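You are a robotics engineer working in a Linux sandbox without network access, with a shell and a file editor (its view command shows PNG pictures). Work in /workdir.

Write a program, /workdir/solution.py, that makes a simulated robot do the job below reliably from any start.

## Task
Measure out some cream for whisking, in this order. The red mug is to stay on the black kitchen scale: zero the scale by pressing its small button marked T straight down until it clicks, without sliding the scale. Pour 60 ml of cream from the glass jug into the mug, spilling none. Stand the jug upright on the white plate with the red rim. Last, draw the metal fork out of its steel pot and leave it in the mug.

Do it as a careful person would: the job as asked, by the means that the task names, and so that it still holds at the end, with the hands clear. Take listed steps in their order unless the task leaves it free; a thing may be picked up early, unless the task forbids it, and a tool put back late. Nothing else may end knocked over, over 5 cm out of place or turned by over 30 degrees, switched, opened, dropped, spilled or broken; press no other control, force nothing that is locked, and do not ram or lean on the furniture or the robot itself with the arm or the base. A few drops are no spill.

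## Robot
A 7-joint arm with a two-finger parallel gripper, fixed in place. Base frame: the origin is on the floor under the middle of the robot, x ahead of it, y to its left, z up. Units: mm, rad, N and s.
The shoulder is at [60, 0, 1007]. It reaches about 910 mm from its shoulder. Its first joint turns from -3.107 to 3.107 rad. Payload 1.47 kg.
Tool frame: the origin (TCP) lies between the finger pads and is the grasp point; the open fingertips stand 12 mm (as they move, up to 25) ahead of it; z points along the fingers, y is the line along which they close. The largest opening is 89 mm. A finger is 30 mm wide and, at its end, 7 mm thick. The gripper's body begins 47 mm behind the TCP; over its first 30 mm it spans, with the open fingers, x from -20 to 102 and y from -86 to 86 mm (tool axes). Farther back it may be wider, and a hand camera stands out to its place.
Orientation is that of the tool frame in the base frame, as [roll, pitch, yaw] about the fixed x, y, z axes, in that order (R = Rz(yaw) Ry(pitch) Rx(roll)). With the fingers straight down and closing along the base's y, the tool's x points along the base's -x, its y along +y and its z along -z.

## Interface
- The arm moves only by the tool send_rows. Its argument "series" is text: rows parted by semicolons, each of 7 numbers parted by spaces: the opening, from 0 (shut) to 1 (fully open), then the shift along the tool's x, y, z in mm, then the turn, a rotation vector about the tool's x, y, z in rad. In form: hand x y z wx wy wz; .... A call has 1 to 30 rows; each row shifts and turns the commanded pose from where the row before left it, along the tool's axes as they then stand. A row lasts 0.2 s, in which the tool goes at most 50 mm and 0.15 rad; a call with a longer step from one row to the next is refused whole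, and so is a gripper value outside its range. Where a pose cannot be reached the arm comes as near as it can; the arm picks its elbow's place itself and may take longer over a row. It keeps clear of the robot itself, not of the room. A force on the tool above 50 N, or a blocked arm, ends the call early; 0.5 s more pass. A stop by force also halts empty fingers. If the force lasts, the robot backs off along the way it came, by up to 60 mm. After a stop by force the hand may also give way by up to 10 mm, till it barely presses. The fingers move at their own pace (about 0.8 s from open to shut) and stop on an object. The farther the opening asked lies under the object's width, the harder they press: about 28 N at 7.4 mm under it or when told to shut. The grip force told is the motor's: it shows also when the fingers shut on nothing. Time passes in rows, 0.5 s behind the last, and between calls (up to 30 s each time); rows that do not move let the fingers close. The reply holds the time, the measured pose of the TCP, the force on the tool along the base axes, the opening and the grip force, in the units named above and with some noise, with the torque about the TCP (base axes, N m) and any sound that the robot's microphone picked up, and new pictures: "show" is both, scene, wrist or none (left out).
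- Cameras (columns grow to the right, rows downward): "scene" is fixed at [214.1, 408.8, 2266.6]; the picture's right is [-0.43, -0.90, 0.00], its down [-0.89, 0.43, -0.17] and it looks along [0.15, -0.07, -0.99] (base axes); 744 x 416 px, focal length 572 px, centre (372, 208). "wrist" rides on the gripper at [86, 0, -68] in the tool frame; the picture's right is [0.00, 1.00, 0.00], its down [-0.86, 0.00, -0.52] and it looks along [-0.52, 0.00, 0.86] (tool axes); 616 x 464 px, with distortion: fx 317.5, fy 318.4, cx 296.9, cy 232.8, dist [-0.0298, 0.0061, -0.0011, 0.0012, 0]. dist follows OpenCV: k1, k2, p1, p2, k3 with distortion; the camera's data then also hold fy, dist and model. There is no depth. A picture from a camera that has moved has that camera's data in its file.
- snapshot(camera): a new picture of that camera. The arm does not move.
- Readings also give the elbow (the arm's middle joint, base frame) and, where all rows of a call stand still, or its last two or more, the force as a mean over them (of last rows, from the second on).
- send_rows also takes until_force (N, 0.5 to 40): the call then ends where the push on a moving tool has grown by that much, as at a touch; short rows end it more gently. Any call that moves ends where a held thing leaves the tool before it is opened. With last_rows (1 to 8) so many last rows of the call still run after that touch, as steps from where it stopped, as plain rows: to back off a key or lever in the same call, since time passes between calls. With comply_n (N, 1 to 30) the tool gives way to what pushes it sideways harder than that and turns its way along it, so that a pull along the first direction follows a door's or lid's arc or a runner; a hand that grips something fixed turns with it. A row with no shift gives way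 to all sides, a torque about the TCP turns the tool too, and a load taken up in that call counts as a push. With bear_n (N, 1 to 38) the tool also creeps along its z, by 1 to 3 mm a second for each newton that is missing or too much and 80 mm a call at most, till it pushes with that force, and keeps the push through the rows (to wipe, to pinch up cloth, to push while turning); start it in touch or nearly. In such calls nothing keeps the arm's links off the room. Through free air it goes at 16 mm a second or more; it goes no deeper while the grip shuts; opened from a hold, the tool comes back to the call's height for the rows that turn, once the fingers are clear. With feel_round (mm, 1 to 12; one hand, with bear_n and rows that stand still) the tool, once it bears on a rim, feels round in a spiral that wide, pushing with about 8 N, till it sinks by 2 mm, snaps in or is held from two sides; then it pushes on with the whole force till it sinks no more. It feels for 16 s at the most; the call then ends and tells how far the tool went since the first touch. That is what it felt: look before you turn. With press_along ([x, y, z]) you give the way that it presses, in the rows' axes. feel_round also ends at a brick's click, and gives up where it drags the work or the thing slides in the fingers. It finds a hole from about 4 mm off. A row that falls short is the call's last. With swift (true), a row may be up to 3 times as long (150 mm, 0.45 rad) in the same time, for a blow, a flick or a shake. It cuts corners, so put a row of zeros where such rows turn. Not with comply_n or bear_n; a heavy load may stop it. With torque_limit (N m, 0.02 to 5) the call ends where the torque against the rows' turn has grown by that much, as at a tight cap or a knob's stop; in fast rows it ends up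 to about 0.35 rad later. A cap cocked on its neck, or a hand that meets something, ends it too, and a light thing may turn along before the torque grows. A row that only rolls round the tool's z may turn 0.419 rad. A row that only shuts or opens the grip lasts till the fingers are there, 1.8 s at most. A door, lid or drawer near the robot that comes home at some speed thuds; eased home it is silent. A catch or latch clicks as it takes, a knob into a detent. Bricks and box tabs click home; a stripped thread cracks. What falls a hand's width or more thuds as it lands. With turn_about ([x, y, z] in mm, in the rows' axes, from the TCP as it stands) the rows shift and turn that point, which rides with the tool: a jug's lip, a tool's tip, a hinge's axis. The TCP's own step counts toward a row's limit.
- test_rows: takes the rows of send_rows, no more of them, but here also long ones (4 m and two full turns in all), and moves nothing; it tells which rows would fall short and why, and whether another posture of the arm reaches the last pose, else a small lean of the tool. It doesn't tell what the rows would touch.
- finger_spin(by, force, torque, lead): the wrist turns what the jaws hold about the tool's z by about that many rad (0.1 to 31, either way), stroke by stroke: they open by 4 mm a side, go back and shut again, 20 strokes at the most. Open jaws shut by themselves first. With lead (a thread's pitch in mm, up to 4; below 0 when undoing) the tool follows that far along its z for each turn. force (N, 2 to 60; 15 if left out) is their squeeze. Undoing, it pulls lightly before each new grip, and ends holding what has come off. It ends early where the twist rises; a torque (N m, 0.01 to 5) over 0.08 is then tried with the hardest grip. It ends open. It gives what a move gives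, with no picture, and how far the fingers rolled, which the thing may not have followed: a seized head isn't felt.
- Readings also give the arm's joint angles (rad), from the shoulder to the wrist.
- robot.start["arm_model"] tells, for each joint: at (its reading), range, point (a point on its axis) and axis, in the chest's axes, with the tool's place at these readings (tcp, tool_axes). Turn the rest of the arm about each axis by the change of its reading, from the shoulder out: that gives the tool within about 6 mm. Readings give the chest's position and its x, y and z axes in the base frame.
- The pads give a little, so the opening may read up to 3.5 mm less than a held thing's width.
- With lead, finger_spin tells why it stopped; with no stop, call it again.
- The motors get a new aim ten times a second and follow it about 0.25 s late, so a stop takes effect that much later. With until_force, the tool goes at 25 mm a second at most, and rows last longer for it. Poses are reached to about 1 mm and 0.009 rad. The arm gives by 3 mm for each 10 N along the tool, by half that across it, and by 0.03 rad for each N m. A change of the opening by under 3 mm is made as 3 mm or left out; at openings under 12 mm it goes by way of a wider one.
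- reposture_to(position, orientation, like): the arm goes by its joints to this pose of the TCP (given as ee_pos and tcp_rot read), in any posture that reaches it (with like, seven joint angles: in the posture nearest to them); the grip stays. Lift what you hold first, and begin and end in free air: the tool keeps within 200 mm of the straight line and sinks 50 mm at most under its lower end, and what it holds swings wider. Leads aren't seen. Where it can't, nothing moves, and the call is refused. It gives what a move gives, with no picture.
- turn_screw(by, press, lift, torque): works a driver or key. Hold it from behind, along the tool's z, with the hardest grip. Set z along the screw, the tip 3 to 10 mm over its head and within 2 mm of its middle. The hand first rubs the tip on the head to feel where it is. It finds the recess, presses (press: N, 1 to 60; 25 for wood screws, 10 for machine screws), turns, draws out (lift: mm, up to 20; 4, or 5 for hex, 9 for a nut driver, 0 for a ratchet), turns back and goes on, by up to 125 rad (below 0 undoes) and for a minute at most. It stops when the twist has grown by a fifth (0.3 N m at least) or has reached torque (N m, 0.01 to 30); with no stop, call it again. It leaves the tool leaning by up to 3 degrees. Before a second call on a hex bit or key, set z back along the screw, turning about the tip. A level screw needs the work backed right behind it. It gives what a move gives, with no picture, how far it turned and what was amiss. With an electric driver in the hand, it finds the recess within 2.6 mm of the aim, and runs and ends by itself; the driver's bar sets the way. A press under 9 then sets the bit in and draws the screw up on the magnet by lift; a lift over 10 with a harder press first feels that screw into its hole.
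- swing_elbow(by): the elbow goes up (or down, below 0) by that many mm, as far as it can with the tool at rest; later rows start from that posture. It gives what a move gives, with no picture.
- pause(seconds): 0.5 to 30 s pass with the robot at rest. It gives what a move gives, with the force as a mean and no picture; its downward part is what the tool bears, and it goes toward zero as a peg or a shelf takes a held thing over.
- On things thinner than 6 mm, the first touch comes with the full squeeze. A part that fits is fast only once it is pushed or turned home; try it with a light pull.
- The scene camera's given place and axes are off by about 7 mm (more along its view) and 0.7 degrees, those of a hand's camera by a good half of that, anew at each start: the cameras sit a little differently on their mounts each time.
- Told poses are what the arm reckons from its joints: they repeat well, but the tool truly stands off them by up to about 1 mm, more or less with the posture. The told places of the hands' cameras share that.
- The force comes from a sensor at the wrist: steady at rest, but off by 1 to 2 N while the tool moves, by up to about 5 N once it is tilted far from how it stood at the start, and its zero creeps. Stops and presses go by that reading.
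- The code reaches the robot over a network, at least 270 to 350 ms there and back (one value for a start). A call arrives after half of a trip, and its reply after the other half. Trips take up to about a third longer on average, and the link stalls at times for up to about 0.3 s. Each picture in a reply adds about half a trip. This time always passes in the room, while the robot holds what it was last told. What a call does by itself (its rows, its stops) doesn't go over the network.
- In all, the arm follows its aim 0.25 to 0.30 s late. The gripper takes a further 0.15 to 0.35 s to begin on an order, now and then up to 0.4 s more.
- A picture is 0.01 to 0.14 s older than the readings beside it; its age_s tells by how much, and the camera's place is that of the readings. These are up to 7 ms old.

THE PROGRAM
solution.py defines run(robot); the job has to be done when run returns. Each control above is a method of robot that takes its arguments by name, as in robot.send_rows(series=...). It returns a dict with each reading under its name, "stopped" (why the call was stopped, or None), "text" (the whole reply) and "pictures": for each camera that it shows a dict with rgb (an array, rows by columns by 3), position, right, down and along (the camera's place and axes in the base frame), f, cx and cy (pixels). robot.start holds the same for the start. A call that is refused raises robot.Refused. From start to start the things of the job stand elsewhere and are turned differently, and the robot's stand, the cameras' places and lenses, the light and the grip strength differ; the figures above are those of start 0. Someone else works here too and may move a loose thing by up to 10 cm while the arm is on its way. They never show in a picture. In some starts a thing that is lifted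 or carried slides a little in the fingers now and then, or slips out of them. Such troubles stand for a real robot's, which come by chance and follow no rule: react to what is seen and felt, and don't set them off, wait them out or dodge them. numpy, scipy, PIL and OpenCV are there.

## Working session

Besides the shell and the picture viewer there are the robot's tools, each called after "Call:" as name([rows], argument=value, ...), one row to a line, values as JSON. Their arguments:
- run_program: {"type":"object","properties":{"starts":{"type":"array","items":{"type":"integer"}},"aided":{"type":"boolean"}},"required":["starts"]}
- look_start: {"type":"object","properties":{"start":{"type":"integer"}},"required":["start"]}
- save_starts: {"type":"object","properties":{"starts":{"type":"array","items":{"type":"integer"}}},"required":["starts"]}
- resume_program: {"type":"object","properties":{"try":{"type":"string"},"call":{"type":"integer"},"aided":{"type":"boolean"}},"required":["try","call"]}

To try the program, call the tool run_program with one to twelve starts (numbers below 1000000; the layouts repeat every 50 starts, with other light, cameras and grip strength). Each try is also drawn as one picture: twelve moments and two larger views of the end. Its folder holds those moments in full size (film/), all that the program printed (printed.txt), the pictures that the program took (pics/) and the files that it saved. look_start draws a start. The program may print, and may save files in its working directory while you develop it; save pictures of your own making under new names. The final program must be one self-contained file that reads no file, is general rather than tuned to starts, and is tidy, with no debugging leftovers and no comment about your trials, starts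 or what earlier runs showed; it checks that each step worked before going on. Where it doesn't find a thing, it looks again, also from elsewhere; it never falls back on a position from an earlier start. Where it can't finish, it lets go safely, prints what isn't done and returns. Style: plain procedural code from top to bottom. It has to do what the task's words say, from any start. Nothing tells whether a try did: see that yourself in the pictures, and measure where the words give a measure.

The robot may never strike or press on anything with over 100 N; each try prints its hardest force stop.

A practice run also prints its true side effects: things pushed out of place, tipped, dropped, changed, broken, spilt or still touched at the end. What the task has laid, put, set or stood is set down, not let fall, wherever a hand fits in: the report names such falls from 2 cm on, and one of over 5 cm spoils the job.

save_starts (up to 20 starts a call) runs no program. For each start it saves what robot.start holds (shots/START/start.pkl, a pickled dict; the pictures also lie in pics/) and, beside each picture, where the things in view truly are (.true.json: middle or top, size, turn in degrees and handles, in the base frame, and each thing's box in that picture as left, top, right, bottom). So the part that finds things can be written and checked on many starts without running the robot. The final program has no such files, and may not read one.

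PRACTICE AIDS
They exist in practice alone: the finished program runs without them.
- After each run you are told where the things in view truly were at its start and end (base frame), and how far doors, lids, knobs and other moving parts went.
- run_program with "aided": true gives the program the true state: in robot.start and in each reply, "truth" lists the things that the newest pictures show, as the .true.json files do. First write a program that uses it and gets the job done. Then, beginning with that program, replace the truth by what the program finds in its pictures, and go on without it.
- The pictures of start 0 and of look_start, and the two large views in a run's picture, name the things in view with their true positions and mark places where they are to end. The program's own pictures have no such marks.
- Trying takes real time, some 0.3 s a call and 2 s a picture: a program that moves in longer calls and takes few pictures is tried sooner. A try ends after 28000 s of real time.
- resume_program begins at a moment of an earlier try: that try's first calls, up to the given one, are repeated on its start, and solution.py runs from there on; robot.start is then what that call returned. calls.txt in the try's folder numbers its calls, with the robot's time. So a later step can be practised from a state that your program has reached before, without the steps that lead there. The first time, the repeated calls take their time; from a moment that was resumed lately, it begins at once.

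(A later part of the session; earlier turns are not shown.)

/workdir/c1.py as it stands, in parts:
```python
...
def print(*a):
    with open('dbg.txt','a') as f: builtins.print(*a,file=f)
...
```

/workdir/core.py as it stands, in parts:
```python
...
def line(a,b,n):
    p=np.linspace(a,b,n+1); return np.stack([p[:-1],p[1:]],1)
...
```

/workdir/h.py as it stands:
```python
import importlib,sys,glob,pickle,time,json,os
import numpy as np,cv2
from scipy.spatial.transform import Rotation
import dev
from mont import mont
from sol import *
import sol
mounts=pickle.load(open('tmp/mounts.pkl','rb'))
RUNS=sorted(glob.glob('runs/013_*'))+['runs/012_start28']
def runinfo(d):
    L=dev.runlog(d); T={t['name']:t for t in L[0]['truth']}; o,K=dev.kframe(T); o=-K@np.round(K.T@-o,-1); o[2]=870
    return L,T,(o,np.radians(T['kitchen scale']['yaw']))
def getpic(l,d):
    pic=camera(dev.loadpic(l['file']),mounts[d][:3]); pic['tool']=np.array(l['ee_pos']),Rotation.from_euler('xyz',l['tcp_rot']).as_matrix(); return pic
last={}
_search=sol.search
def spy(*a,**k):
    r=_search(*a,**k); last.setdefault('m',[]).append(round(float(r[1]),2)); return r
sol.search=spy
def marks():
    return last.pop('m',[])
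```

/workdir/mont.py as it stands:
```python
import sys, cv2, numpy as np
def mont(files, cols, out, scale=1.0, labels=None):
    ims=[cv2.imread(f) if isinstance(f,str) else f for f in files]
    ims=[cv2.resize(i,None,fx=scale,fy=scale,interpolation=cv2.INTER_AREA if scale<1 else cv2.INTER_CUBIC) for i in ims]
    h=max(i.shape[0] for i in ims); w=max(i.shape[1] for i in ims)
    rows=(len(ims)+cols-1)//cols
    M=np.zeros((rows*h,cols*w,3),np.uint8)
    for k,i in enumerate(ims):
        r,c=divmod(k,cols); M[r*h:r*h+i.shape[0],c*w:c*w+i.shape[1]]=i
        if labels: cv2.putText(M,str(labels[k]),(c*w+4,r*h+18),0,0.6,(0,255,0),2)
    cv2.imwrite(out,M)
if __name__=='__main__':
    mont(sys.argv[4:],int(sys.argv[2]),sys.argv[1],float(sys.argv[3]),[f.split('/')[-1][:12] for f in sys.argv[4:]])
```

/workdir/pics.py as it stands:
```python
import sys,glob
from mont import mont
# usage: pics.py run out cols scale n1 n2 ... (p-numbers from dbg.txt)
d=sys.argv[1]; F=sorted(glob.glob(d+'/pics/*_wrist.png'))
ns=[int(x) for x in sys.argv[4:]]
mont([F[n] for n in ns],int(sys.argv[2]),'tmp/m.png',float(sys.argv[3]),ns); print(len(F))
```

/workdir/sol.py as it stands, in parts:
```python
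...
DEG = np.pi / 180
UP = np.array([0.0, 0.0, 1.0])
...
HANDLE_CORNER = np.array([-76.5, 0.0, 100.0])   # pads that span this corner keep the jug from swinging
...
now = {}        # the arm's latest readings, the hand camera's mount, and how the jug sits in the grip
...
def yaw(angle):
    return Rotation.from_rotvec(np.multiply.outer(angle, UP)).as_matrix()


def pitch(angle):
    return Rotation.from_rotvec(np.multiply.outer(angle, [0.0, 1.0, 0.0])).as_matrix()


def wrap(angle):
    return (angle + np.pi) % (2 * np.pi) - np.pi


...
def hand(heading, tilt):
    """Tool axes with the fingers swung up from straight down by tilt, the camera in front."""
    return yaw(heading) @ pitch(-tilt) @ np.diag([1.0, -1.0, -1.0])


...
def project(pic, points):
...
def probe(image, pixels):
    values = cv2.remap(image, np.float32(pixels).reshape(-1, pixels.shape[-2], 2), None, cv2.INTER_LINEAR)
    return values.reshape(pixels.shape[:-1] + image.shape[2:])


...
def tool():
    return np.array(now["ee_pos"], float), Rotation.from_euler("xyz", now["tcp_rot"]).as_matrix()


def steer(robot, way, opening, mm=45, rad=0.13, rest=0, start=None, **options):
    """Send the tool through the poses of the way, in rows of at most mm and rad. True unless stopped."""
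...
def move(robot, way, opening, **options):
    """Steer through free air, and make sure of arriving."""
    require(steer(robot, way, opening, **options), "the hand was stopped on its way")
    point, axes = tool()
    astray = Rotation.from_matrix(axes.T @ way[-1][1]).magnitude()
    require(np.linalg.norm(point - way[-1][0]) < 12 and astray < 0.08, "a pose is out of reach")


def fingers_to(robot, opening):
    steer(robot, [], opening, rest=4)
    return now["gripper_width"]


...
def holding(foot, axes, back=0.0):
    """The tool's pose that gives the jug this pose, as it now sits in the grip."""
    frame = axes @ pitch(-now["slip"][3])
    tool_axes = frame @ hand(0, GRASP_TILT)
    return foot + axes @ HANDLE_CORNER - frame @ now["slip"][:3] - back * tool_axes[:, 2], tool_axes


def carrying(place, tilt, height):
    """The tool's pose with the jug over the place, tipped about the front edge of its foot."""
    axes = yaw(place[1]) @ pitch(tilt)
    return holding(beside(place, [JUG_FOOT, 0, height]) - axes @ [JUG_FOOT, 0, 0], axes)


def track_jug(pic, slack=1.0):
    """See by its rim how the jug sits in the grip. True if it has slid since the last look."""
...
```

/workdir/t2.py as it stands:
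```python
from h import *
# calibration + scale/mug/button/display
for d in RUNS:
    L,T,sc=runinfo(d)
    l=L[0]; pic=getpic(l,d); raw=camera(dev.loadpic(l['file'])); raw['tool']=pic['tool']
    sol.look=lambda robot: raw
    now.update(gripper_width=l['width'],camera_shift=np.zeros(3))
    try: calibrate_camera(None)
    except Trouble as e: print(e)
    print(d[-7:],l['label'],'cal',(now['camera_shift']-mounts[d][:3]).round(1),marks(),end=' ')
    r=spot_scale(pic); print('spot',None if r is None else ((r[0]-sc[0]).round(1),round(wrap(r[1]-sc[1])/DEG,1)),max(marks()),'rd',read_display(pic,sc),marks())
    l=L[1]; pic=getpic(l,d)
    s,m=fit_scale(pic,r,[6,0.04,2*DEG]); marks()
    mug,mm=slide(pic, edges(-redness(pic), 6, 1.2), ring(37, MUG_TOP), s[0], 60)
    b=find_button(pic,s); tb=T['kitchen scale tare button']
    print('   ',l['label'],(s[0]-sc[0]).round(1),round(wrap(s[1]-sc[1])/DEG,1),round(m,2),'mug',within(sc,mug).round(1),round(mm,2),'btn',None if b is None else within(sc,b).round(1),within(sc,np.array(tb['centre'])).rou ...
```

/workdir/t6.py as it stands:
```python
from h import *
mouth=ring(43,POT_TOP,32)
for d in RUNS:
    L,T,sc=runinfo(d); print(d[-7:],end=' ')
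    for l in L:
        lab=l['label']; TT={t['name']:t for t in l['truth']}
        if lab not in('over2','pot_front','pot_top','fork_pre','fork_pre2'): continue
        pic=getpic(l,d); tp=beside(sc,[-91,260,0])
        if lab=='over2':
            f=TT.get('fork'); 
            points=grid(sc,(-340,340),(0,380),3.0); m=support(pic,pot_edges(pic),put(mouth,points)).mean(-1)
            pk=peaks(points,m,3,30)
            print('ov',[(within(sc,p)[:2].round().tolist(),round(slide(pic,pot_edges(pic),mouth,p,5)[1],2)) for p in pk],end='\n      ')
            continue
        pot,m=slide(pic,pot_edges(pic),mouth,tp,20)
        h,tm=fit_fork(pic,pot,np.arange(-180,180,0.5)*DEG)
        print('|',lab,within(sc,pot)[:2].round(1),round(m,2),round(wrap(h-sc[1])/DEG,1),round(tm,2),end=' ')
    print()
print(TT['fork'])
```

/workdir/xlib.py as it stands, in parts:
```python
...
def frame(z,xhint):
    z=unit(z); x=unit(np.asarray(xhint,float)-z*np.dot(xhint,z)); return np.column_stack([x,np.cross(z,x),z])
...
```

```bash
cd /workdir && cat > rd.sh <<'EOF'
#!/bin/bash
for d in "$@"; do echo -n "$d: "; grep "read_display\|dose\|track_jug.*True" $d/dbg.txt | awk '{if($1=="read_display") printf "%s ",$5; else if ($1=="dose") printf "<%s %s %s> ",$2,$3,$5; else printf "{%s%s%s%s} ",$7,$8,$9,$10}'; echo; done
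EOF
chmod +x rd.sh; ./rd.sh runs/015_start{3,4,5,6,7,8} | cut -c1-700; grep -A40 "^pour_cream.*60" runs/015_start8/dbg.txt | grep -v read_disp | cut -c1-260 | head -24
```

```text
runs/015_start3: 0 0 0 0 {[0.1,-1.1,2.5,1.1]} 0 0 0 0 0 0 0 0 0 0 0 0 2 {[-1.6,-1.0,4.7,1.4]} 9 {[0.1,-2.6,2.7,1.3]} 15 23 28 {[-1.8,-1.3,6.0,2.3]} 33 35 37 43 46 48 52 54 56 57 58 60 <t148 p51 1.136> 57 57 57 57 57 57 57 57 57 57 57 57 57 57 58 59 <t180 p67 1.150> 60 60 {[1.3,-3.2,0.4,-0.4]} {[0.7,-3.3,0.9,0.8]} 60 113 
runs/015_start4: 0 0 0 0 {[2.1,-1.4,0.3,-0.7]} 0 {[1.0,-2.5,1.6,0.5]} 0 0 0 0 0 0 0 0 0 0 0 0 0 4 {[-0.3,-2.9,4.5,1.2]} 13 17 23 29 35 40 45 47 49 52 53 55 52 <t161 p50 !!> {[2.2,-3.5,1.8,9.1]} {[3.4,-3.2,-0.7,8.2]} 52 52 52 52 52 52 52 52 52 52 52 52 52 52 52 52 52 52 52 52 52 52 52 52 52 {[0.0,-1.3,-1.2,-1.5]} 52 52 52 52 52 52 52 52 52 52 52 52 52 52 52 52 52 52 52 52 52 52 52 52 52 52 52 52 52 52 52 52 52 52 52 52 52 52 52 52 52 52 52 52 52 52 52 52 52 52 52 52 52 52 52 {[-1.7,-1.5,2.5,-0.0]} 52 52 52 52 52 52 52 52 52 52 52 52 52 52 52 52 52 52 52 52 52 52 52 52 52 52 52 {[-4.0,-0.5,5.0,0.6]} 52 52 52 52 52 52 52 52 52 52 52 {[-2.9,-1.4,2.8,-0.0]} 52 52 52 52 52 52 52 52 52 52 52 52 52 
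runs/015_start5: 0 0 0 0 0 0 0 0 0 0 0 0 {[2.0,-1.5,-0.9,-1.1]} 0 0 {[0.6,-2.2,1.2,0.3]} 0 0 0 4 14 21 {[-1.0,-1.3,4.3,0.9]} 26 29 37 {[-2.5,-1.3,6.7,2.4]} 40 37 <t142 p43 !!> {[0.3,-2.4,2.4,1.1]} 37 37 37 37 37 37 37 37 37 37 37 37 37 37 37 37 37 37 37 37 37 37 37 37 37 37 37 {[-0.1,-0.6,2.7,0.5]} 37 37 37 37 37 37 37 37 37 37 37 37 {[-1.9,-0.1,5.1,1.3]} 37 37 37 37 37 37 37 39 42 46 50 52 54 55 55 55 57 58 59 <t320 p116 1.148> 61 61 {[-0.0,-2.2,2.2,0.6]} 61 114 
runs/015_start6: 0 0 0 {[0.9,-0.9,0.8,3.2]} 0 {[0.1,-2.2,2.9,3.9]} 0 0 0 0 0 0 0 0 0 0 0 4 15 22 29 34 38 44 47 50 52 53 49 <t148 p45 !!> {[-0.1,-0.1,3.3,0.5]} 50 50 50 50 50 50 50 50 50 50 50 50 50 50 50 50 50 50 50 50 50 50 50 50 50 50 50 50 50 50 50 50 50 50 50 50 50 50 50 50 50 50 50 50 50 50 {[-0.9,-0.9,5.6,0.9]} 50 50 50 50 50 50 50 50 {[0.2,-2.0,3.1,0.3]} 50 50 50 50 50 50 50 50 50 50 50 50 50 50 50 50 50 50 {[-0.9,-1.7,5.7,1.0]} 50 50 50 50 50 50 50 50 50 50 50 50 50 50 50 50 50 50 50 50 50 50 50 50 50 50 51 53 54 56 57 59 <t418 p164 1.087> 60 60 {[-0.1,-3.7,3.4,0.4]} 60 113 
runs/015_start7: 0 0 0 0 0 0 0 0 0 0 0 0 0 0 0 5 {[-1.7,-0.7,2.9,0.5]} 14 20 26 33 39 44 46 48 50 52 54 55 57 58 59 <t119 p47 1.093> 57 57 57 57 57 57 57 57 57 57 57 57 57 57 58 58 58 60 <t154 p65 1.111> 61 {[-0.9,-2.6,-0.5,-0.5]} 61 {[-1.6,-1.4,1.2,0.7]} 61 114 
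runs/015_start8: 0 0 0 0 0 0 0 0 0 0 0 0 0 0 0 {[0.7,-0.9,-0.5,-1.5]} 0 0 0 2 11 20 {[-1.1,-0.9,3.1,0.0]} 25 {[0.1,-1.8,0.8,-0.8]} 24 27 31 37 41 45 47 50 52 53 49 <t147 p51 !!> {[2.6,-1.6,-0.4,8.5]} {[-2.7,-0.8,0.8,-0.3]} {[-6.7,-1.7,-10.3,11.0]} {[-6.7,-1.7,-10.3,11.0]} 50 {[-5.0,-1.2,-16.4,21.1]} 50 {[-5.1,-1.1,-18.4,25.1]} 50 50 50 {[-2.9,-1.1,-18.5,26.3]} 50 50 50 50 50 50 50 50 50 50 50 50 50 50 50 50 50 50 50 50 50 50 50 50 50 50 50 50 50 50 50 50 50 50 50 50 50 50 50 50 50 50 50 50 50 50 50 {[-3.6,-0.8,-16.0,27.0]} 50 50 {[-2.7,-1.5,-18.2,26.6]} 50 50 50 50 50 50 50 50 50 50 50 50 50 50 50 50 {[-3.7,-0.8,-15.9,26.9]} 50 50 50 50 50 50 50 50 50 50 50 50 50 50 50 50 50 50 50 {[-2.6,-1.
pour_cream t460 p199 -> 60  cpu40.7
 track_jug t460 p200 -> True slip [-0.4, -2.8, -25.2, 28.8] [0.57] 
 carry_over t467 p200 -> None  
 track_jug t467 p201 -> True slip [-2.9, -1.1, -26.0, 29.7] [0.47] 
 find_plate t469 p202 -> [533.7, 147.8, 869.4] [0.29] 
   track_jug t469 p203 -> True slip [0.1, 3.1, -23.0, 53.4] [0.37] cpu1.6
  track_jug t469 p203 -> True slip [0.1, 3.1, -23.0, 53.4] [0.12] cpu1.7
   track_jug t475 p204 -> !! Trouble the jug's rim is not to be seen in the grip slip [0.1, 3.1, -23.0, 53.4] [0.14] cpu1.8
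  track_jug t475 p204 -> !! Trouble the jug's rim is not to be seen in the grip slip [0.1, 3.1, -23.0, 53.4] [0.12] cpu1.9
 set_jug_down t475 p204 -> !! Trouble the jug's rim is not to be seen in the grip  cpu3.6
stand_jug_on_plate t475 p204 -> !! Trouble the jug's rim is not to be seen in the grip  cpu4.1
 carry_over t484 p204 -> None  
  track_jug t484 p205 -> True slip [3.1, 5.3, -20.9, 73.5] [0.45] cpu2.9
 track_jug t484 p205 -> True slip [3.1, 5.3, -20.9, 73.5] [0.1] cpu3.0
 # SHORT 435 time_s: 490.1 | ee_pos: [129.2, 466.0, 1119.4] | tcp_rot: [-0.012, -1.487, -2.803] | force: [0.6, -0.2, -4.6] | wrist_torque: [-0.02, 0.02, 0.03] | gripper_width: 12.0 | gripper_force: 28.2 | joint angles: [2.171, -0.021, -0.175, 2.271, -1.576, 1.
let_go_safely t490 p205 -> !! Trouble a pose is out of reach  cpu3.1
# call 436 [129.4, 465.9, 1149.2] [0.4, 0.2, -0.2] thud 
find_plate t499 p206 -> [533.2, 146.7, 868.8] [0.46] 
 spot_scale t501 p207 -> ([359.4, 375.7, 869.5],5.490) [0.46, 0.84] 
survey_scale t504 p208 -> (([359.5, 375.0, 869.1],5.493),[373.1, 388.2, 869.1],pic) [0.83, 0.84] cpu0.5
  spot_jug t507 p209 -> ([545.3, 210.0, 869.1],[479.9, 139.7, 869.1])  
  spot_jug t517 p212 -> ([508.6, 213.0, 869.1],[445.1, 521.7, 869.1])  
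  spot_jug t528 p215 -> ([424.1, 281.4, 869.1],[466.1, 199.1, 869.1])  
  spot_jug t536 p218 -> ([441.0, 264.3, 869.1],[450.6, 499.0, 869.1])  
```

```bash
cd /workdir && grep -v "read_disp\|False" runs/015_start8/dbg.txt | sed -n '/^take_jug/,$p' | cut -c1-170 | head -42; grep -c . runs/015_start8/calls_dbg.txt
```

```text
take_jug t86 p19 -> ([195.4, 493.6, 869.4],0.345) [0.73] cpu2.4
  track_jug t115 p33 -> True slip [0.7, -0.9, -0.5, -1.5] [0.6] 
  track_jug t126 p39 -> True slip [-1.1, -0.9, 3.1, 0.0] [0.62] 
  track_jug t127 p40 -> True slip [0.1, -1.8, 0.8, -0.8] [0.65] 
 dose t147 p51 -> !! Trouble the display jumps  cpu11.0
pour_cream t152 p51 -> !! Trouble the display jumps  cpu11.6
 carry_over t155 p51 -> None  
 track_jug t155 p52 -> True slip [2.6, -1.6, -0.4, 8.5] [0.65] 
  # call 127 [120.4, 468.0, 970.9] [0.9, -0.2, -2.5]  stopped in row 8: the force on the tool changed by as much as was aske
 set_jug_down t170 p55 -> None  cpu1.3
 # SHORT 131 time_s: 174.3 | ee_pos: [66.6, 448.7, 999.0] | tcp_rot: [3.14, -1.112, 0.346] | force: [0.6, 0.2, 0.1] | wrist_torque: [-0.03, 0.03, 0.01] | gripper_width: 4
let_go_safely t174 p55 -> None  cpu1.8
find_plate t182 p56 -> [533.4, 146.9, 869.4] [0.45] cpu0.7
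 spot_scale t185 p57 -> ([360.1, 375.7, 869.4],5.496) [0.46, 0.81] 
survey_scale t188 p58 -> (([360.0, 375.7, 868.8],5.493),[373.6, 388.6, 868.8],pic) [0.81, 0.85] cpu0.8
  spot_jug t192 p59 -> ([210.7, 486.7, 868.8],[545.9, 210.7, 868.8])  
  fit_handle t200 p62 -> (0.297,0.254)  
 find_jug t200 p62 -> ([195.1, 493.3, 868.8],0.297) [0.65] cpu1.1
   fit_handle t205 p63 -> (0.332,0.645)  
  face_handle t205 p63 -> ([195.6, 493.7, 868.8],0.332) [0.57] 
   fit_handle t208 p64 -> (0.332,0.594)  
  face_handle t208 p64 -> ([198.1, 494.7, 868.8],0.332) [0.49] 
  track_jug t213 p65 -> True slip [-2.7, -0.8, 0.8, -0.3] [0.56] 
   track_jug t216 p66 -> True slip [-6.7, -1.7, -10.3, 11.0] [0.48] cpu2.7
  track_jug t216 p66 -> True slip [-6.7, -1.7, -10.3, 11.0] [0.17] cpu3.1
 lift_jug t216 p66 -> ([198.1, 494.7, 868.8],0.332)  cpu3.8
take_jug t216 p66 -> ([198.1, 494.7, 868.8],0.332)  cpu4.9
 track_jug t221 p67 -> True slip [-5.0, -1.2, -16.4, 21.1] [0.56] 
  track_jug t226 p68 -> True slip [-5.1, -1.1, -18.4, 25.1] [0.46] 
  track_jug t232 p71 -> True slip [-2.9, -1.1, -18.5, 26.3] [0.58] 
  track_jug t315 p118 -> True slip [-3.6, -0.8, -16.0, 27.0] [0.51] 
  track_jug t318 p120 -> True slip [-2.7, -1.5, -18.2, 26.6] [0.51] 
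  track_jug t347 p136 -> True slip [-3.7, -0.8, -15.9, 26.9] [0.48] 
  track_jug t381 p155 -> True slip [-2.6, -1.9, -19.3, 26.0] [0.47] 
  track_jug t383 p156 -> True slip [-1.5, -2.4, -22.5, 25.4] [0.48] 
  track_jug t413 p173 -> True slip [-2.3, -1.7, -20.0, 25.9] [0.45] 
 dose t453 p197 -> 1.177  cpu39.7
 track_jug t456 p198 -> True slip [-0.2, -3.4, -24.6, 25.0] [0.48] 
pour_cream t460 p199 -> 60  cpu40.7
 track_jug t460 p200 -> True slip [-0.4, -2.8, -25.2, 28.8] [0.57] 
 carry_over t467 p200 -> None  
 track_jug t467 p201 -> True slip [-2.9, -1.1, -26.0, 29.7] [0.47] 
336
```

```bash
cd /workdir && python pics.py runs/015_start8 4 0.55 18 19 52 64 65 66 67 200; awk '$3>76 && $3<92 || $3>148 && $3<157 || $3>207 && $3<227' runs/015_start8/calls_dbg.txt | cut -c1-150
```

```text
281
46 send_rows 77.3 [93.1, 460.3, 990.9] [0.7, 0.0, 0.3] [-0.01, 0.09, 0.04] 40.0 0.1 [ 1.3 -0.   0.6  2.2 -1.   1.2  2.1] None None
48 send_rows 80.2 [123.5, 467.6, 969.5] [0.3, 0.1, 0.3] [-0.03, 0.04, 0.0] 40.0 0.1 [ 1.3 -0.   0.5  2.3 -1.1  1.1  2.1] None None
49 send_rows 82.6 [123.7, 467.5, 969.5] [0.6, -0.2, 0.3] [0.03, 0.08, 0.01] 11.5 28.0 [ 1.3 -0.   0.5  2.3 -1.1  1.1  2.1] None None
51 send_rows 85.8 [162.3, 481.5, 1033.1] [0.4, -0.1, -5.1] [-0.09, 0.29, 0.02] 11.5 27.8 [ 1.2 -0.1  0.4  2.1 -0.6  1.   1.5] None None
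53 send_rows 88.4 [174.5, 395.2, 1031.7] [0.3, 0.2, -4.9] [-0.16, 0.31, 0.01] 11.5 28.1 [ 1.2 -0.5  0.3  2.5 -0.6  0.8  1.6] None None
118 send_rows 151.7 [173.7, 397.5, 1031.9] [0.9, 0.1, -4.9] [-0.12, 0.22, 0.02] 11.5 28.1 [ 1.2 -0.5  0.3  2.5 -0.6  0.8  1.6] None None
119 send_rows 154.7 [132.0, 472.5, 1140.1] [0.4, -0.2, -4.6] [-0.05, 0.22, 0.02] 11.5 28.1 [ 1.2 -0.2  0.4  1.9 -0.5  1.3  1.4] None None
151 send_rows 207.5 [93.8, 458.8, 990.6] [0.6, 0.0, 0.0] [-0.02, 0.03, 0.02] 40.0 0.0 [ 1.4 -0.1  0.5  2.3 -1.   1.2  2.1] None None
153 send_rows 210.5 [124.9, 468.9, 969.0] [0.5, 0.1, 0.2] [-0.03, 0.03, 0.01] 40.0 0.0 [ 1.3 -0.   0.5  2.3 -1.1  1.1  2.1] None None
154 send_rows 212.7 [125.2, 469.7, 969.3] [0.5, 0.3, 0.4] [-0.02, 0.01, 0.01] 11.5 28.1 [ 1.3 -0.   0.5  2.3 -1.1  1.1  2.1] None None
156 send_rows 215.7 [165.9, 484.8, 1030.6] [-0.2, -0.4, -3.9] [-0.07, 0.13, 0.01] 12.0 27.5 [ 1.2 -0.1  0.3  2.1 -0.6  1.   1.5] None None
158 send_rows 221.2 [182.5, 398.1, 1040.3] [0.4, -0.3, -4.6] [-0.09, 0.13, 0.04] 12.0 27.9 [ 1.3 -0.5  0.3  2.5 -0.8  0.9  1.8] None None
160 send_rows 225.1 [254.4, 377.9, 1086.9] [0.1, 0.2, -4.3] [-0.19, 0.06, 0.0] 12.0 27.7 [ 1.2 -0.6  0.   2.5 -0.7  0.8  1.6] None None
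161 send_rows 226.1 [254.7, 378.0, 1086.6] [0.3, 0.0, -4.7] [-0.17, 0.06, 0.02] 12.0 27.8 [ 1.2 -0.6  0.   2.5 -0.7  0.8  1.6] None None
```

View /workdir/tmp/m.png

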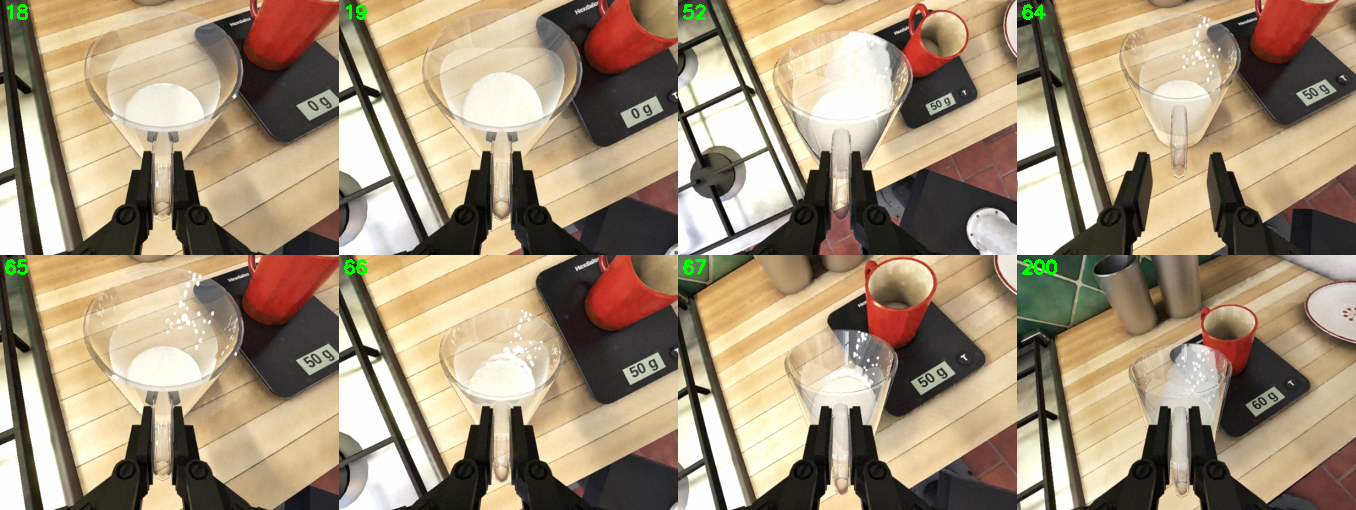

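```bash
cd /workdir && cat > t7.py <<'EOF'
from h import *
d='runs/012_start28'; L,T,sc=runinfo(d); ims=[]
for lab in ('over','pre2','lifted'):
    l=[l for l in L if l['label']==lab][0]; pic=getpic(l,d); p,R=pic['tool']
    y,z=np.meshgrid(np.arange(-70,70,1/3),np.arange(45,-55,-1/3))
    P=p+np.dstack([15+0*y,y,z])@R.T
    im=np.uint8(np.clip(255*(probe(pic['rgb'],project(pic,P))/255)**0.45,0,255))[...,::-1].copy()
    for zz in range(-50,50,10):
        r=int((45-zz)*3); cv2.line(im,(0,r),(20,r),(0,255,0),1); cv2.line(im,(200,r),(220,r),(0,255,0),1); cv2.putText(im,str(zz),(22,r+4),0,0.4,(0,255,0))
    ims.append(im); print(l['width'])
mont(ims,3,'tmp/m.png')
EOF
python t7.py
```

```text
88.8
39.9
11.5
```

View /workdir/tmp/m.png

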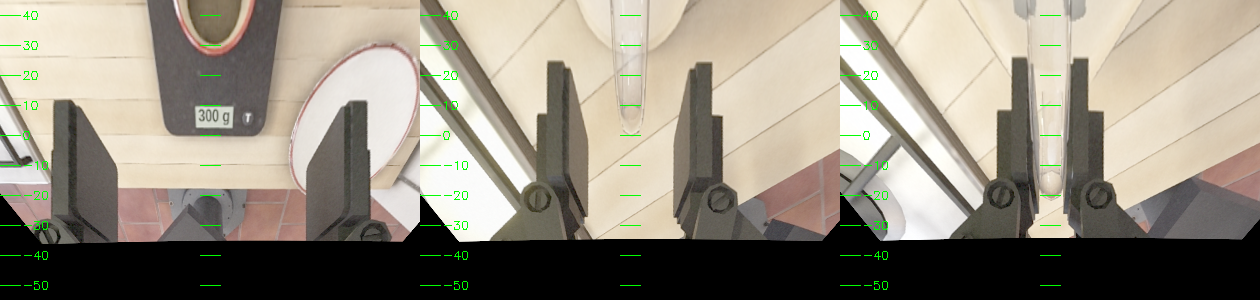

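```bash
cd /workdir && for d in runs/015_start{3,4,5,6,7,8} runs/014*; do echo $d $(awk '$3>60 && $14>15 && $13>10 && $13<13{print $1,$3,$13,$14; exit}' $d/calls_dbg.txt); done; awk '$3>50 && $3<75' runs/015_start7/calls_dbg.txt | cut -c1-110;  awk '$3>75 && $3<100' runs/015_start4/calls_dbg.txt | cut -c1-110
cat > g1.py <<'EOF'

VARIANTS=[(55,-76.5,100),(55,-73,100),(70,-73,102),(80,-71.5,102),(90,-69,102),(35,-70,100),(20,-66,97),(55,-76.5,104),(55,-79,95),(55,-76.5,100)]
def log(*a):
    with open('dbg.txt','a') as f: print(*a,file=f)
def jug_truth(robot):
    r=robot.snapshot(camera='wrist'); j=[t for t in r['truth'] if t['name']=='cream jug']
    if not j:
        r=robot.snapshot(camera='scene'); j=[t for t in r['truth'] if t['name']=='cream jug']
    j=j[0]; a=wrap(np.radians(j['yaw'])+np.pi); axes=yaw(a)@pitch(j.get('tilt',0)*DEG)
    return np.array(j['centre'])-axes@[-22.5,0,65],a,j.get('tilt',0)*DEG
def measure(robot):
    foot,a,t=jug_truth(robot); p,R=tool(); frame=R@hand(0,GRASP_TILT).T
    tt=np.arctan2(-frame[2,0],frame[2,2])
    corner=foot+yaw(a)@pitch(t)@HANDLE_CORNER
    now['slip']=np.array([*((corner-p)@frame),t-tt]); now['slip'][1]=0
    return '[%.0f %.0f %.0f° w%.1f]'%(now['slip'][0],now['slip'][2],now['slip'][3]/DEG,now['gripper_width'])
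def run(robot):
    global GRASP_TILT,HANDLE_CORNER
    now.update(robot.send_rows(series='0.45 0 0 0 0 0 0'))
    foot,a,_=jug_truth(robot); home=np.array([*foot[:2],870.]),a
    for tilt,x,z in VARIANTS:
        GRASP_TILT=tilt*DEG; HANDLE_CORNER=np.array([x,0,z]); now['slip']=np.zeros(4); out=[]
        foot,a,_=jug_truth(robot); foot[2]=870; jug=foot,a
        try:
            move(robot,[holding(foot+15*UP,yaw(a),45),holding(foot,yaw(a),38)],40,mm=30)
            move(robot,[carrying(jug,0,0)],40,mm=10)
        except Trouble as e: log(tilt,x,z,e); continue
        fingers_to(robot,0); g=now['gripper_force']; out.append(measure(robot)); s0=now['slip'].copy()
        for name,way,mm in (('lift',[(10,3),(20,30)],12),('b20',[(20,130),(20,30)],20),('up',[(0,30)],12),('b20',[(0,130),(0,30)],20),('b45',[(0,160),(0,30),(0,160),(0,30)],45)):
            steer(robot,[carrying(jug,t*DEG,h) for t,h in way],0,mm=mm,rad=0.06); out.append(name+measure(robot))
            if abs(now['slip'][3])>14*DEG: break
        log(tilt,x,z,'F',g,*out)
        steer(robot,[carrying(home,0,15)],0,mm=8,rad=0.04); measure(robot)
        steer(robot,[carrying(home,0,10)],0,mm=8,rad=0.04)
        steer(robot,[carrying(home,0,-12)],0,mm=2,until_force=4); fingers_to(robot,40)
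        p,R=tool(); steer(robot,[(p-45*R[:,2],R)],40,mm=15)
EOF
cat sol.py g1.py > solution.py
```

```text
runs/015_start3 49 81.8 11.6 27.5
runs/015_start4 49 90.2 11.5 23.5
runs/015_start5 49 88.9 11.5 27.9
runs/015_start6 49 89.2 11.6 26.8
runs/015_start7 40 60.5 11.6 20.5
runs/015_start8 49 82.6 11.5 28.0
runs/014_start1 50 97.8 11.5 21.2
runs/014_start2 49 90.1 11.5 24.1
35 send_rows 51.5 [160.4, 542.6, 991.5] [-1.6, 0.2, -0.2] [-0.02, -0.18, -0.04] 40.0 0.0 [ 0.9  0.5  1.1  1.8 
37 send_rows 54.5 [192.1, 546.9, 969.2] [-1.4, 0.7, -0.3] [-0.06, -0.14, -0.1] 40.0 0.0 [ 0.8  0.5  1.1  1.8 -
38 send_rows 57.5 [192.6, 546.8, 968.9] [-0.3, 0.0, -0.6] [-0.02, -0.21, -0.1] 11.6 21.4 [ 0.8  0.5  1.1  1.8 
40 send_rows 60.5 [232.3, 551.3, 1034.8] [-0.4, 0.3, -5.9] [-0.05, 0.2, -0.03] 11.6 20.5 [ 0.5  0.5  1.2  1.6 
42 send_rows 64.1 [210.5, 359.7, 1031.7] [-1.4, 0.6, -5.9] [-0.17, 0.12, -0.08] 11.6 20.7 [-0.7  0.9  2.4  2.5
44 send_rows 67.8 [282.6, 343.3, 1071.7] [-0.8, 0.1, -5.3] [-0.18, 0.04, -0.05] 11.6 21.1 [-0.8  1.1  2.3  2.4
45 send_rows 68.9 [283.3, 342.9, 1071.9] [-0.9, 0.0, -5.3] [-0.19, 0.03, -0.05] 11.6 20.7 [-0.8  1.1  2.3  2.4
47 send_rows 70.6 [285.1, 342.8, 1073.0] [-0.9, -0.3, -5.4] [-0.16, 0.03, -0.04] 11.6 20.6 [-0.8  1.1  2.3  2.
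49 send_rows 72.3 [286.2, 342.4, 1074.3] [-1.0, 0.1, -5.2] [-0.21, 0.0, -0.05] 11.6 20.5 [-0.8  1.2  2.3  2.3 
51 send_rows 74.1 [287.1, 341.7, 1075.6] [-1.1, 0.1, -5.3] [-0.22, -0.03, -0.06] 11.6 20.7 [-0.8  1.2  2.3  2.
41 reposture_to 76.6 [234.6, 468.2, 1106.7] [-0.1, -0.8, 0.0] [0.08, 0.0, 0.05] 30.4 0.0 [ 0.7 -0.3  0.6  2.1 
42 send_rows 78.9 [234.6, 468.3, 1106.8] [-0.1, -0.8, -0.1] [0.08, 0.0, 0.05] 88.7 0.1 [ 0.7 -0.3  0.6  2.1 -0
44 send_rows 82.4 [142.0, 467.6, 1039.0] [2.3, -1.4, 0.2] [0.09, 0.26, 0.26] 39.7 0.0 [ 0.7 -0.2  1.   2.2 -0.
46 send_rows 84.6 [158.8, 473.8, 990.8] [2.2, -1.1, 0.2] [0.07, 0.24, 0.23] 39.7 0.1 [ 0.7 -0.   1.1  2.2 -1.1
48 send_rows 87.8 [189.2, 479.8, 968.1] [2.3, -1.2, 0.2] [0.07, 0.26, 0.24] 39.7 0.0 [ 0.6  0.1  1.   2.2 -1.2
49 send_rows 90.2 [188.7, 480.3, 968.5] [1.6, -0.3, 0.2] [0.01, 0.22, 0.34] 11.5 23.5 [ 0.6  0.1  1.   2.2 -1.
51 send_rows 93.5 [228.7, 490.1, 1033.3] [1.3, -1.2, -5.3] [0.06, 0.45, 0.14] 11.5 22.7 [ 0.5 -0.1  0.9  2.  -
53 send_rows 96.5 [246.6, 395.1, 1031.3] [0.6, -0.9, -5.4] [-0.05, 0.34, 0.11] 11.5 23.0 [ 0.7 -0.5  0.6  2.5 
```

Call:
resume_program(try="runs/015_start7", call=35, aided=true)

```text
start 7: the program ran to its end; ended at 366 s after 204 calls; force stops 0; side effects: none; picture: runs/016_start7/film.png
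truly, at the start (base frame, mm): kitchen scale tare button middle [374.0, 240.0, 889.0], slid to -0.0 (shut 0.0, open 2.0); cream jug middle [246.0, 552.0, 935.0], turned -175.0 degrees; mug middle [422.0, 366.0, 934.0], turned 45.0 degrees; dessert plate middle [554.0, 149.0, 882.0], turned 59.0 degrees; fork middle [516.0, 578.0, 964.0], turned -101.0 degrees; kitchen scale middle [396.0, 339.0, 879.0], turned -45.0 degrees
truly, at the end (base frame, mm): kitchen scale tare button middle [374.0, 240.0, 889.0], slid to -0.0 (shut 0.0, open 2.0); cream jug middle [247.0, 551.0, 935.0], turned -176.0 degrees; mug middle [422.0, 366.0, 934.0], turned 45.0 degrees; dessert plate middle [554.0, 149.0, 882.0], turned 59.0 degrees; fork middle [516.0, 578.0, 964.0], turned -101.0 degrees; kitchen scale middle [396.0, 339.0, 879.0], turned -45.0 degrees; utensil pot middle [516.0, 587.0, 945.0], turned -45.0 degrees; utensil pot middle [587.0, 488.0, 955.0], turned -45.0 degrees
truly, parts that move: kitchen scale tare button slides from 0 (shut) to 2 (open) mm: -0 at the start, -0 to 1.5 on the way, -0 at the end; dishwasher program dial turns from 0 (shut) to 240 (open) degrees: 0 at the start, 0 to 0 on the way, 0 at the end; front right burner knob turns from 0 (shut) to 170 (open) degrees: 0 at the start, 0 to 0 on the way, 0 at the end; back right burner knob turns from 0 (shut) to 170 (open) degrees: -0 at the start, -0 to -0 on the way, -0 at the end
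```

Call:
resume_program(try="runs/015_start4", call=46, aided=true)

```text
start 4: the program ran to its end; ended at 400 s after 184 calls; force stops 0; side effects: none; picture: runs/017_start4/film.png
truly, at the start (base frame, mm): kitchen scale tare button middle [409.0, 275.0, 889.0], slid to -0.0 (shut 0.0, open 2.0); cream jug middle [282.0, 603.0, 935.0], turned 75.0 degrees; mug middle [458.0, 401.0, 934.0], turned 45.0 degrees; dessert plate middle [603.0, 166.0, 882.0], turned 167.0 degrees; fork middle [551.0, 613.0, 964.0], turned -101.0 degrees; kitchen scale middle [431.0, 375.0, 879.0], turned -45.0 degrees
truly, at the end (base frame, mm): kitchen scale tare button middle [409.0, 275.0, 889.0], slid to -0.0 (shut 0.0, open 2.0); cream jug middle [242.0, 494.0, 935.0], turned -166.0 degrees; mug middle [458.0, 401.0, 934.0], turned 45.0 degrees; dessert plate middle [603.0, 166.0, 882.0], turned 167.0 degrees; fork middle [551.0, 613.0, 964.0], turned -101.0 degrees; kitchen scale middle [431.0, 375.0, 879.0], turned -45.0 degrees; utensil pot middle [552.0, 622.0, 945.0], turned -45.0 degrees
truly, parts that move: kitchen scale tare button slides from 0 (shut) to 2 (open) mm: -0 at the start, -0 to 1.4 on the way, -0 at the end; dishwasher program dial turns from 0 (shut) to 240 (open) degrees: 0 at the start, 0 to 0 on the way, 0 at the end; dishwasher power button slides from 0 (shut) to 2 (open) mm: -0 at the start, -0 to -0 on the way, -0 at the end; front right burner knob turns from 0 (shut) to 170 (open) degrees: 0 at the start, 0 to 0 on the way, 0 at the end; back right burner knob turns from 0 (shut) to 170 (open) degrees: -0 at the start, -0 to -0 on the way, -0 at the end; middle burner knob turns from 0 (shut) to 170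 (open) degrees: -0 at the start, -0 to -0 on the way, -0 at the end
```

```bash
cd /workdir; for d in $(ls -dt runs/* | head -2); do echo $d; cat $d/dbg.txt; done
```

```text
runs/017_start4
55 -76.5 100 F 22.6 [0 0 -0° w11.5] lift[-0 1 -0° w11.5] b20[-0 0 -1° w11.5] up[1 2 -0° w11.5] b20[-0 1 1° w11.5] b45[-1 3 25° w11.5]
55 -73 100 F 23.3 [0 -0 0° w11.5] lift[1 1 -0° w11.5] b20[1 0 -1° w11.5] up[-0 -1 -0° w11.5] b20[1 1 1° w11.5] b45[1 -2 1° w11.5]
70 -73 102 F 22.7 [0 -1 -0° w12.1] lift[1 8 19° w11.5]
80 -71.5 102 F 22.9 [0 -0 -0° w12.1] lift[0 5 14° w12.1] b20[-0 6 16° w12.1]
90 -69 102 F 22.8 [1 0 -0° w12.1] lift[1 1 5° w12.1] b20[2 0 11° w12.1] up[2 1 12° w12.1] b20[3 1 13° w12.1] b45[5 2 15° w12.1]
35 -70 100 F 23.0 [1 -1 -0° w11.5] lift[2 -2 5° w11.5] b20[1 -2 5° w11.5] up[2 -2 6° w11.5] b20[3 -0 7° w11.5] b45[3 -1 8° w11.5]
20 -66 97 F 22.7 [1 0 -0° w11.5] lift[2 -27 0° w12.1] b20[2 -25 1° w12.1] up[2 -25 2° w12.1] b20[-1 -15 35° w12.1]
55 -76.5 104 F 22.8 [1 -1 0° w11.5] lift[1 -1 -0° w11.5] b20[0 0 0° w11.5] up[1 -1 0° w11.5] b20[1 -1 0° w11.5] b45[2 7 28° w11.5]
55 -79 95 F 22.6 [0 1 -0° w11.5] lift[-3 -33 -1° w12.1] b20[-10 -23 28° w12.1]
55 -76.5 100 F 23.9 [-1 -0 -0° w11.5] lift[-0 -1 4° w11.5] b20[-1 4 25° w11.5]
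runs/016_start7
55 -76.5 100 F 20.6 [-0 0 -0° w11.6] lift[-1 -0 -1° w11.6] b20[-1 0 -0° w11.6] up[-0 1 0° w11.6] b20[-1 -0 1° w11.6] b45[-2 0 13° w11.6]
55 -73 100 F 21.0 [-0 0 0° w11.6] lift[1 1 0° w11.6] b20[0 0 0° w11.6] up[0 0 0° w11.6] b20[1 -1 0° w11.6] b45[0 -1 0° w11.6]
70 -73 102 F 20.9 [-0 1 0° w11.6] lift[0 1 -0° w11.6] b20[0 1 0° w11.6] up[0 1 -0° w11.6] b20[0 1 0° w11.6] b45[0 1 1° w11.6]
80 -71.5 102 F 20.9 [1 -0 -0° w12.0] lift[1 7 16° w12.0]
90 -69 102 F 21.2 [2 0 -0° w12.0] lift[1 2 5° w12.0] b20[1 2 5° w12.0] up[1 2 6° w12.0] b20[2 3 7° w12.0] b45[4 2 9° w12.0]
35 -70 100 F 20.4 [0 0 -0° w11.6] lift[1 0 -1° w11.6] b20[0 1 -0° w11.6] up[-1 -1 -0° w11.6] b20[-0 0 0° w11.6] b45[1 0 1° w11.6]
20 -66 97 F 20.4 [0 -0 0° w11.6] lift[1 -1 0° w11.6] b20[-1 -1 0° w11.6] up[-0 -0 1° w11.6] b20[0 0 1° w11.6] b45[0 -1 1° w11.6]
55 -76.5 104 F 20.5 [-0 1 -0° w11.6] lift[0 1 -0° w11.6] b20[0 2 0° w11.6] up[0 0 -0° w11.6] b20[0 1 0° w11.6] b45[1 8 27° w11.6]
55 -79 95 F 20.2 [0 1 0° w11.6] lift[0 1 -0° w11.6] b20[1 2 1° w11.6] up[1 1 3° w11.6] b20[0 1 6° w11.6] b45[2 -1 23° w11.6]
55 -76.5 100 F 20.4 [-0 1 0° w11.6] lift[1 1 -1° w11.6] b20[0 1 -0° w11.6] up[-0 0 0° w11.6] b20[-0 1 1° w11.6] b45[-1 5 26° w11.6]
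```

```bash
cd /workdir && for d in runs/01[4-7]*; do echo $d $(stat -c %y $d/pics/000_wrist.png | cut -c12-19) $(stat -c %y $d/film.png | cut -c12-19) $(ls $d/pics/*.png | wc -l) $(tail -1 $d/calls.txt); done; stat -c '%y %n' t2.py t6.py dbg.py pics.py rd.sh g1.py | cut -c12-19,36-; nproc; uptime
```

```text
runs/014_start1 00:00:00 00:00:00 156 372 589.7 s send_rows
runs/014_start2 00:00:00 00:00:00 101 239 364.1 s snapshot
runs/015_start3 00:00:00 00:00:00 87 199 266.6 s snapshot
runs/015_start4 00:00:00 00:00:00 309 669 850.6 s send_rows
runs/015_start5 00:00:00 00:00:00 136 307 407.6 s snapshot
runs/015_start6 00:00:00 00:00:00 184 403 508.6 s snapshot
runs/015_start7 00:00:00 00:00:00 85 188 241.2 s snapshot
runs/015_start8 00:00:00 00:00:00 282 616 782.8 s send_rows
runs/016_start7 00:00:00 77 239 366.3 s send_rows
runs/017_start4 00:00:00 67 230 400.1 s send_rows
16:51:06 t2.py
16:53:27 t6.py
16:54:04 dbg.py
17:43:06 pics.py
19:30:42 rd.sh
19:34:04 g1.py
2
 20:46:19 up  6:39,  0 users,  load average: 0.00, 0.00, 0.00stat: cannot statx 'runs/016_start7/pics/000_wrist.png': No such file or directory
stat: cannot statx 'runs/017_start4/pics/000_wrist.png': No such file or directory
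```

```bash
cd /workdir && python - <<'EOF'
s=open('g1.py').read()
s=s.replace(s[s.index('VARIANTS='):s.index('\ndef log')],'VARIANTS=[(55,-74.5,100),(55,-71,100),(55,-73,96),(55,-72,92),(55,-73,104),(47,-71,98),(47,-71,93),(55,-72.5,98)]')
s=s.replace("""(('lift',[(10,3),(20,30)],12),('b20',[(20,130),(20,30)],20),('up',[(0,30)],12),('b20',[(0,130),(0,30)],20),('b45',[(0,160),(0,30),(0,160),(0,30)],45))""","""(('b48',[(0,30),(0,170),(0,30),(0,170),(0,30)],48),)""")
s=s.replace("""        steer(robot,[carrying(home,0,15)],0,mm=8,rad=0.04); measure(robot)
        steer(robot,[carrying(home,0,10)],0,mm=8,rad=0.04)
""","""        steer(robot,[carrying(home,0,6)],0,mm=12,rad=0.06)
""")
s=s.replace("fingers_to(robot,0); g=now['gripper_force']; out.append(measure(robot)); s0=now['slip'].copy()","fingers_to(robot,0); g=now['gripper_force']; out.append(str(now['force'])); out.append(measure(robot))")
open('g1.py','w').write(s)
EOF
cat sol.py g1.py > solution.py
```

```text
(no output)
```

Call:
resume_program(try="runs/015_start7", call=35, aided=true)

```text
start 7: the program ran to its end; ended at 195 s after 90 calls; force stops 0; side effects: none; picture: runs/018_start7/film.png
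truly, at the start (base frame, mm): kitchen scale tare button middle [374.0, 240.0, 889.0], slid to -0.0 (shut 0.0, open 2.0); cream jug middle [246.0, 552.0, 935.0], turned -175.0 degrees; mug middle [422.0, 366.0, 934.0], turned 45.0 degrees; dessert plate middle [554.0, 149.0, 882.0], turned 59.0 degrees; fork middle [516.0, 578.0, 964.0], turned -101.0 degrees; kitchen scale middle [396.0, 339.0, 879.0], turned -45.0 degrees
truly, at the end (base frame, mm): kitchen scale tare button middle [374.0, 240.0, 889.0], slid to -0.0 (shut 0.0, open 2.0); cream jug middle [247.0, 552.0, 935.0], turned -175.0 degrees; mug middle [422.0, 366.0, 934.0], turned 45.0 degrees; dessert plate middle [554.0, 149.0, 882.0], turned 59.0 degrees; fork middle [516.0, 578.0, 964.0], turned -101.0 degrees; kitchen scale middle [396.0, 339.0, 879.0], turned -45.0 degrees; utensil pot middle [516.0, 587.0, 945.0], turned -45.0 degrees; utensil pot middle [587.0, 488.0, 955.0], turned -45.0 degrees; wooden spoon middle [597.0, 478.0, 1028.0], turned -16.0 degrees
truly, parts that move: kitchen scale tare button slides from 0 (shut) to 2 (open) mm: -0 at the start, -0 to -0 on the way, -0 at the end
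```

```bash
cd /workdir; cat runs/018*/dbg.txt
```

```text
55 -74.5 100 F 20.3 [-0.9, 0.7, -0.2] [0 -0 -0° w11.6] b48[-1 0 12° w11.6]
55 -71 100 F 20.7 [-3.6, -0.1, 0.7] [2 -1 0° w11.6] b48[3 -1 0° w11.6]
55 -73 96 F 20.8 [-1.2, -0.7, -0.2] [-0 -0 0° w11.6] b48[0 0 -1° w11.6]
55 -72 92 F 20.9 [-2.0, 1.8, 0.7] [0 -0 0° w11.2] b48[1 -3 17° w11.2]
55 -73 104 F 21.3 [-1.0, 0.8, -0.5] [1 0 0° w11.6] b48[2 1 3° w11.6]
47 -71 98 F 20.8 [-2.6, 0.5, 0.5] [2 -1 -0° w11.6] b48[2 -1 1° w11.6]
47 -71 93 F 21.3 [-2.3, 0.9, -0.1] [2 -0 -0° w11.6] b48[1 0 0° w11.6]
55 -72.5 98 F 21.0 [-3.1, -0.5, -0.2] [0 -0 0° w11.6] b48[1 -1 1° w11.6]
```

```bash
cd /workdir && grep -B3 -A6 "find_fork.*\[5" runs/015_start4/dbg.txt | cut -c1-700 | head -14; awk '$3>555 && $3<600' runs/015_start4/calls_dbg.txt | cut -c1-150 | tail -14; for i in 3 5 6 7; do grep -A3 "^draw_fork" runs/015_start$i/dbg.txt | cut -c1-100; done
```

```text
survey_scale t603 p243 -> (([431.9, 373.7, 869.0],5.486),[445.2, 387.0, 869.0],pic) [0.79, 0.84] cpu0.7
read_display t603 p244 -> 61 [0.76] 
  fit_fork t612 p246 -> (-1.754,0.763)  
 find_fork t612 p246 -> ([551.5, 621.7, 869.0],-1.754) [0.8, 0.79] cpu1.3
 fit_fork t616 p247 -> (-1.754,0.701)  
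 # SHORT 526 time_s: 626.9 | ee_pos: [529.5, 506.4, 1197.2] | tcp_rot: [-3.135, -0.487, 1.379] | force: [-0.9, -0.2, -0.6] | wrist_torque: [0.02, -0.08, -0.06] | gripper_width: 23.9 | gripper_force: 22.9 | joint angles: [0.661, 0.784, 0.246, 0.384, 0.091, 1.58, -0.559] | elbow: [244.1, 159.0, 1179.0] | out of reach, approached as
draw_fork t627 p247 -> !! Trouble a pose is out of reach [0.75] cpu1.4
 # SHORT 528 time_s: 630.4 | ee_pos: [528.6, 501.1, 1204.8] | tcp_rot: [-3.138, -0.49, 1.381] | force: [-0.9, -0.5, -0.5] | wrist_torque: [0.08, -0.08, -0.06] | gripper_width: 40.0 | gripper_force: 0.1 | joint angles: [0.632, 0.744, 0.307, 0.438, 0.052, 1.562, -0.555] | elbow: [241.0, 152.0, 1189.1] | out of reach, approached as 
let_go_safely t630 p247 -> None  
 spot_scale t635 p248 -> ([432.1, 374.6, 870.0],5.486) [0.45, 0.78] 
485 send_rows 558.1 [351.3, 374.6, 1092.6] [-1.6, -0.4, -4.7] [-0.11, -0.23, -0.13] 11.5 22.5 [ 0.9 -0.2 -0.1  2.   0.5  1.2  0.5] None None
487 send_rows 559.9 [351.3, 374.6, 1092.6] [-1.6, -0.3, -4.6] [-0.14, -0.22, -0.12] 11.5 22.6 [ 0.9 -0.2 -0.1  2.   0.5  1.2  0.5] None None
489 send_rows 562.8 [340.4, 376.5, 1085.4] [-1.2, -0.4, -4.7] [-0.09, -0.13, -0.07] 11.5 22.5 [ 0.9 -0.3 -0.1  2.1  0.4  1.   0.6] None None
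491 send_rows 567.6 [247.5, 398.5, 1026.5] [1.1, -1.1, -4.8] [0.02, 0.38, 0.16] 11.5 22.9 [ 0.7 -0.5  0.5  2.5 -0.4  0.6  1.3] None None
494 send_rows 575.2 [545.8, 192.1, 1150.6] [2.1, -0.3, -4.4] [0.16, 0.51, -0.03] 11.5 23.3 [ 0.4 -0.2  0.2  1.9 -0.5  1.1  1.1] None None
496 send_rows 578.0 [553.1, 187.1, 1047.5] [2.5, -1.1, -4.7] [0.19, 0.5, 0.01] 11.5 22.9 [ 0.3 -0.1  0.2  2.1 -0.6  0.9  1.2] None None
499 send_rows 581.4 [544.5, 192.4, 1009.9] [2.9, -1.2, -4.8] [0.19, 0.62, -0.04] 11.5 22.6 [ 0.3 -0.1  0.2  2.3 -1.   0.7  1.7] None None
501 send_rows 583.6 [534.3, 195.5, 988.8] [3.7, -0.7, -4.2] [0.2, 0.7, -0.07] 11.5 23.0 [ 0.3 -0.1  0.3  2.3 -1.3  0.8  1.9] None None
503 send_rows 587.0 [533.9, 195.6, 978.9] [4.1, -0.8, -1.8] [0.13, 0.41, -0.07] 11.5 23.3 [ 0.3 -0.1  0.3  2.3 -1.3  0.8  2. ] None stopped in row 9: 
504 send_rows 589.4 [534.0, 195.6, 979.1] [3.8, -1.2, 0.2] [0.1, 0.38, -0.04] 40.0 0.0 [ 0.3 -0.1  0.3  2.3 -1.3  0.8  2. ] None None
505 send_rows 591.1 [499.8, 209.1, 1004.9] [4.1, -1.1, -0.1] [0.07, 0.37, -0.07] 40.0 0.0 [ 0.4 -0.2  0.3  2.4 -1.2  0.8  1.9] None None
506 send_rows 592.4 [486.4, 213.6, 1046.7] [4.4, -0.7, 0.6] [0.05, 0.45, -0.13] 40.0 0.1 [ 0.4 -0.3  0.3  2.4 -1.1  0.9  1.8] None None
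509 send_rows 595.3 [485.7, 214.1, 1149.2] [3.7, -1.0, 0.3] [0.08, 0.35, -0.08] 40.0 0.1 [ 0.4 -0.4  0.3  2.2 -0.9  1.   1.5] None None
510 reposture_to 598.2 [397.3, 339.6, 1262.8] [0.4, -1.2, -0.3] [0.16, 0.06, 0.1] 40.0 0.1 [ 0.7 -0.4  0.1  1.8  0.1  1.  -0. ] None None
draw_fork t243 p83 -> -1.745 [0.76] cpu2.1
 # call 192 [396.6, 204.7, 1063.2] [0.0, 0.3, -0.1]  stopped in row 6: the force on the tool changed
put_fork_in_mug t260 p83 -> None  
read_display t266 p85 -> 113 [0.74] 
draw_fork t383 p132 -> -1.745 [0.72] cpu2.0
 # call 300 [360.4, 311.0, 1060.9] [2.9, 3.1, 0.9]  stopped in row 8: the force on the tool changed 
put_fork_in_mug t401 p132 -> None  
read_display t407 p134 -> 114 [0.77] 
draw_fork t483 p180 -> -1.745 [0.72] cpu1.5
 # call 396 [394.0, 343.6, 1062.1] [0.7, 0.6, -0.3]  stopped in row 6: the force on the tool changed
put_fork_in_mug t500 p180 -> None  
read_display t508 p182 -> 113 [0.69] 
draw_fork t217 p81 -> -1.745 [0.72] cpu1.8
 # call 181 [396.9, 277.4, 1059.0] [-1.1, -0.6, 1.1]  stopped in row 9: the force on the tool change
put_fork_in_mug t235 p81 -> None  
read_display t240 p83 -> 114 [0.77] 
```

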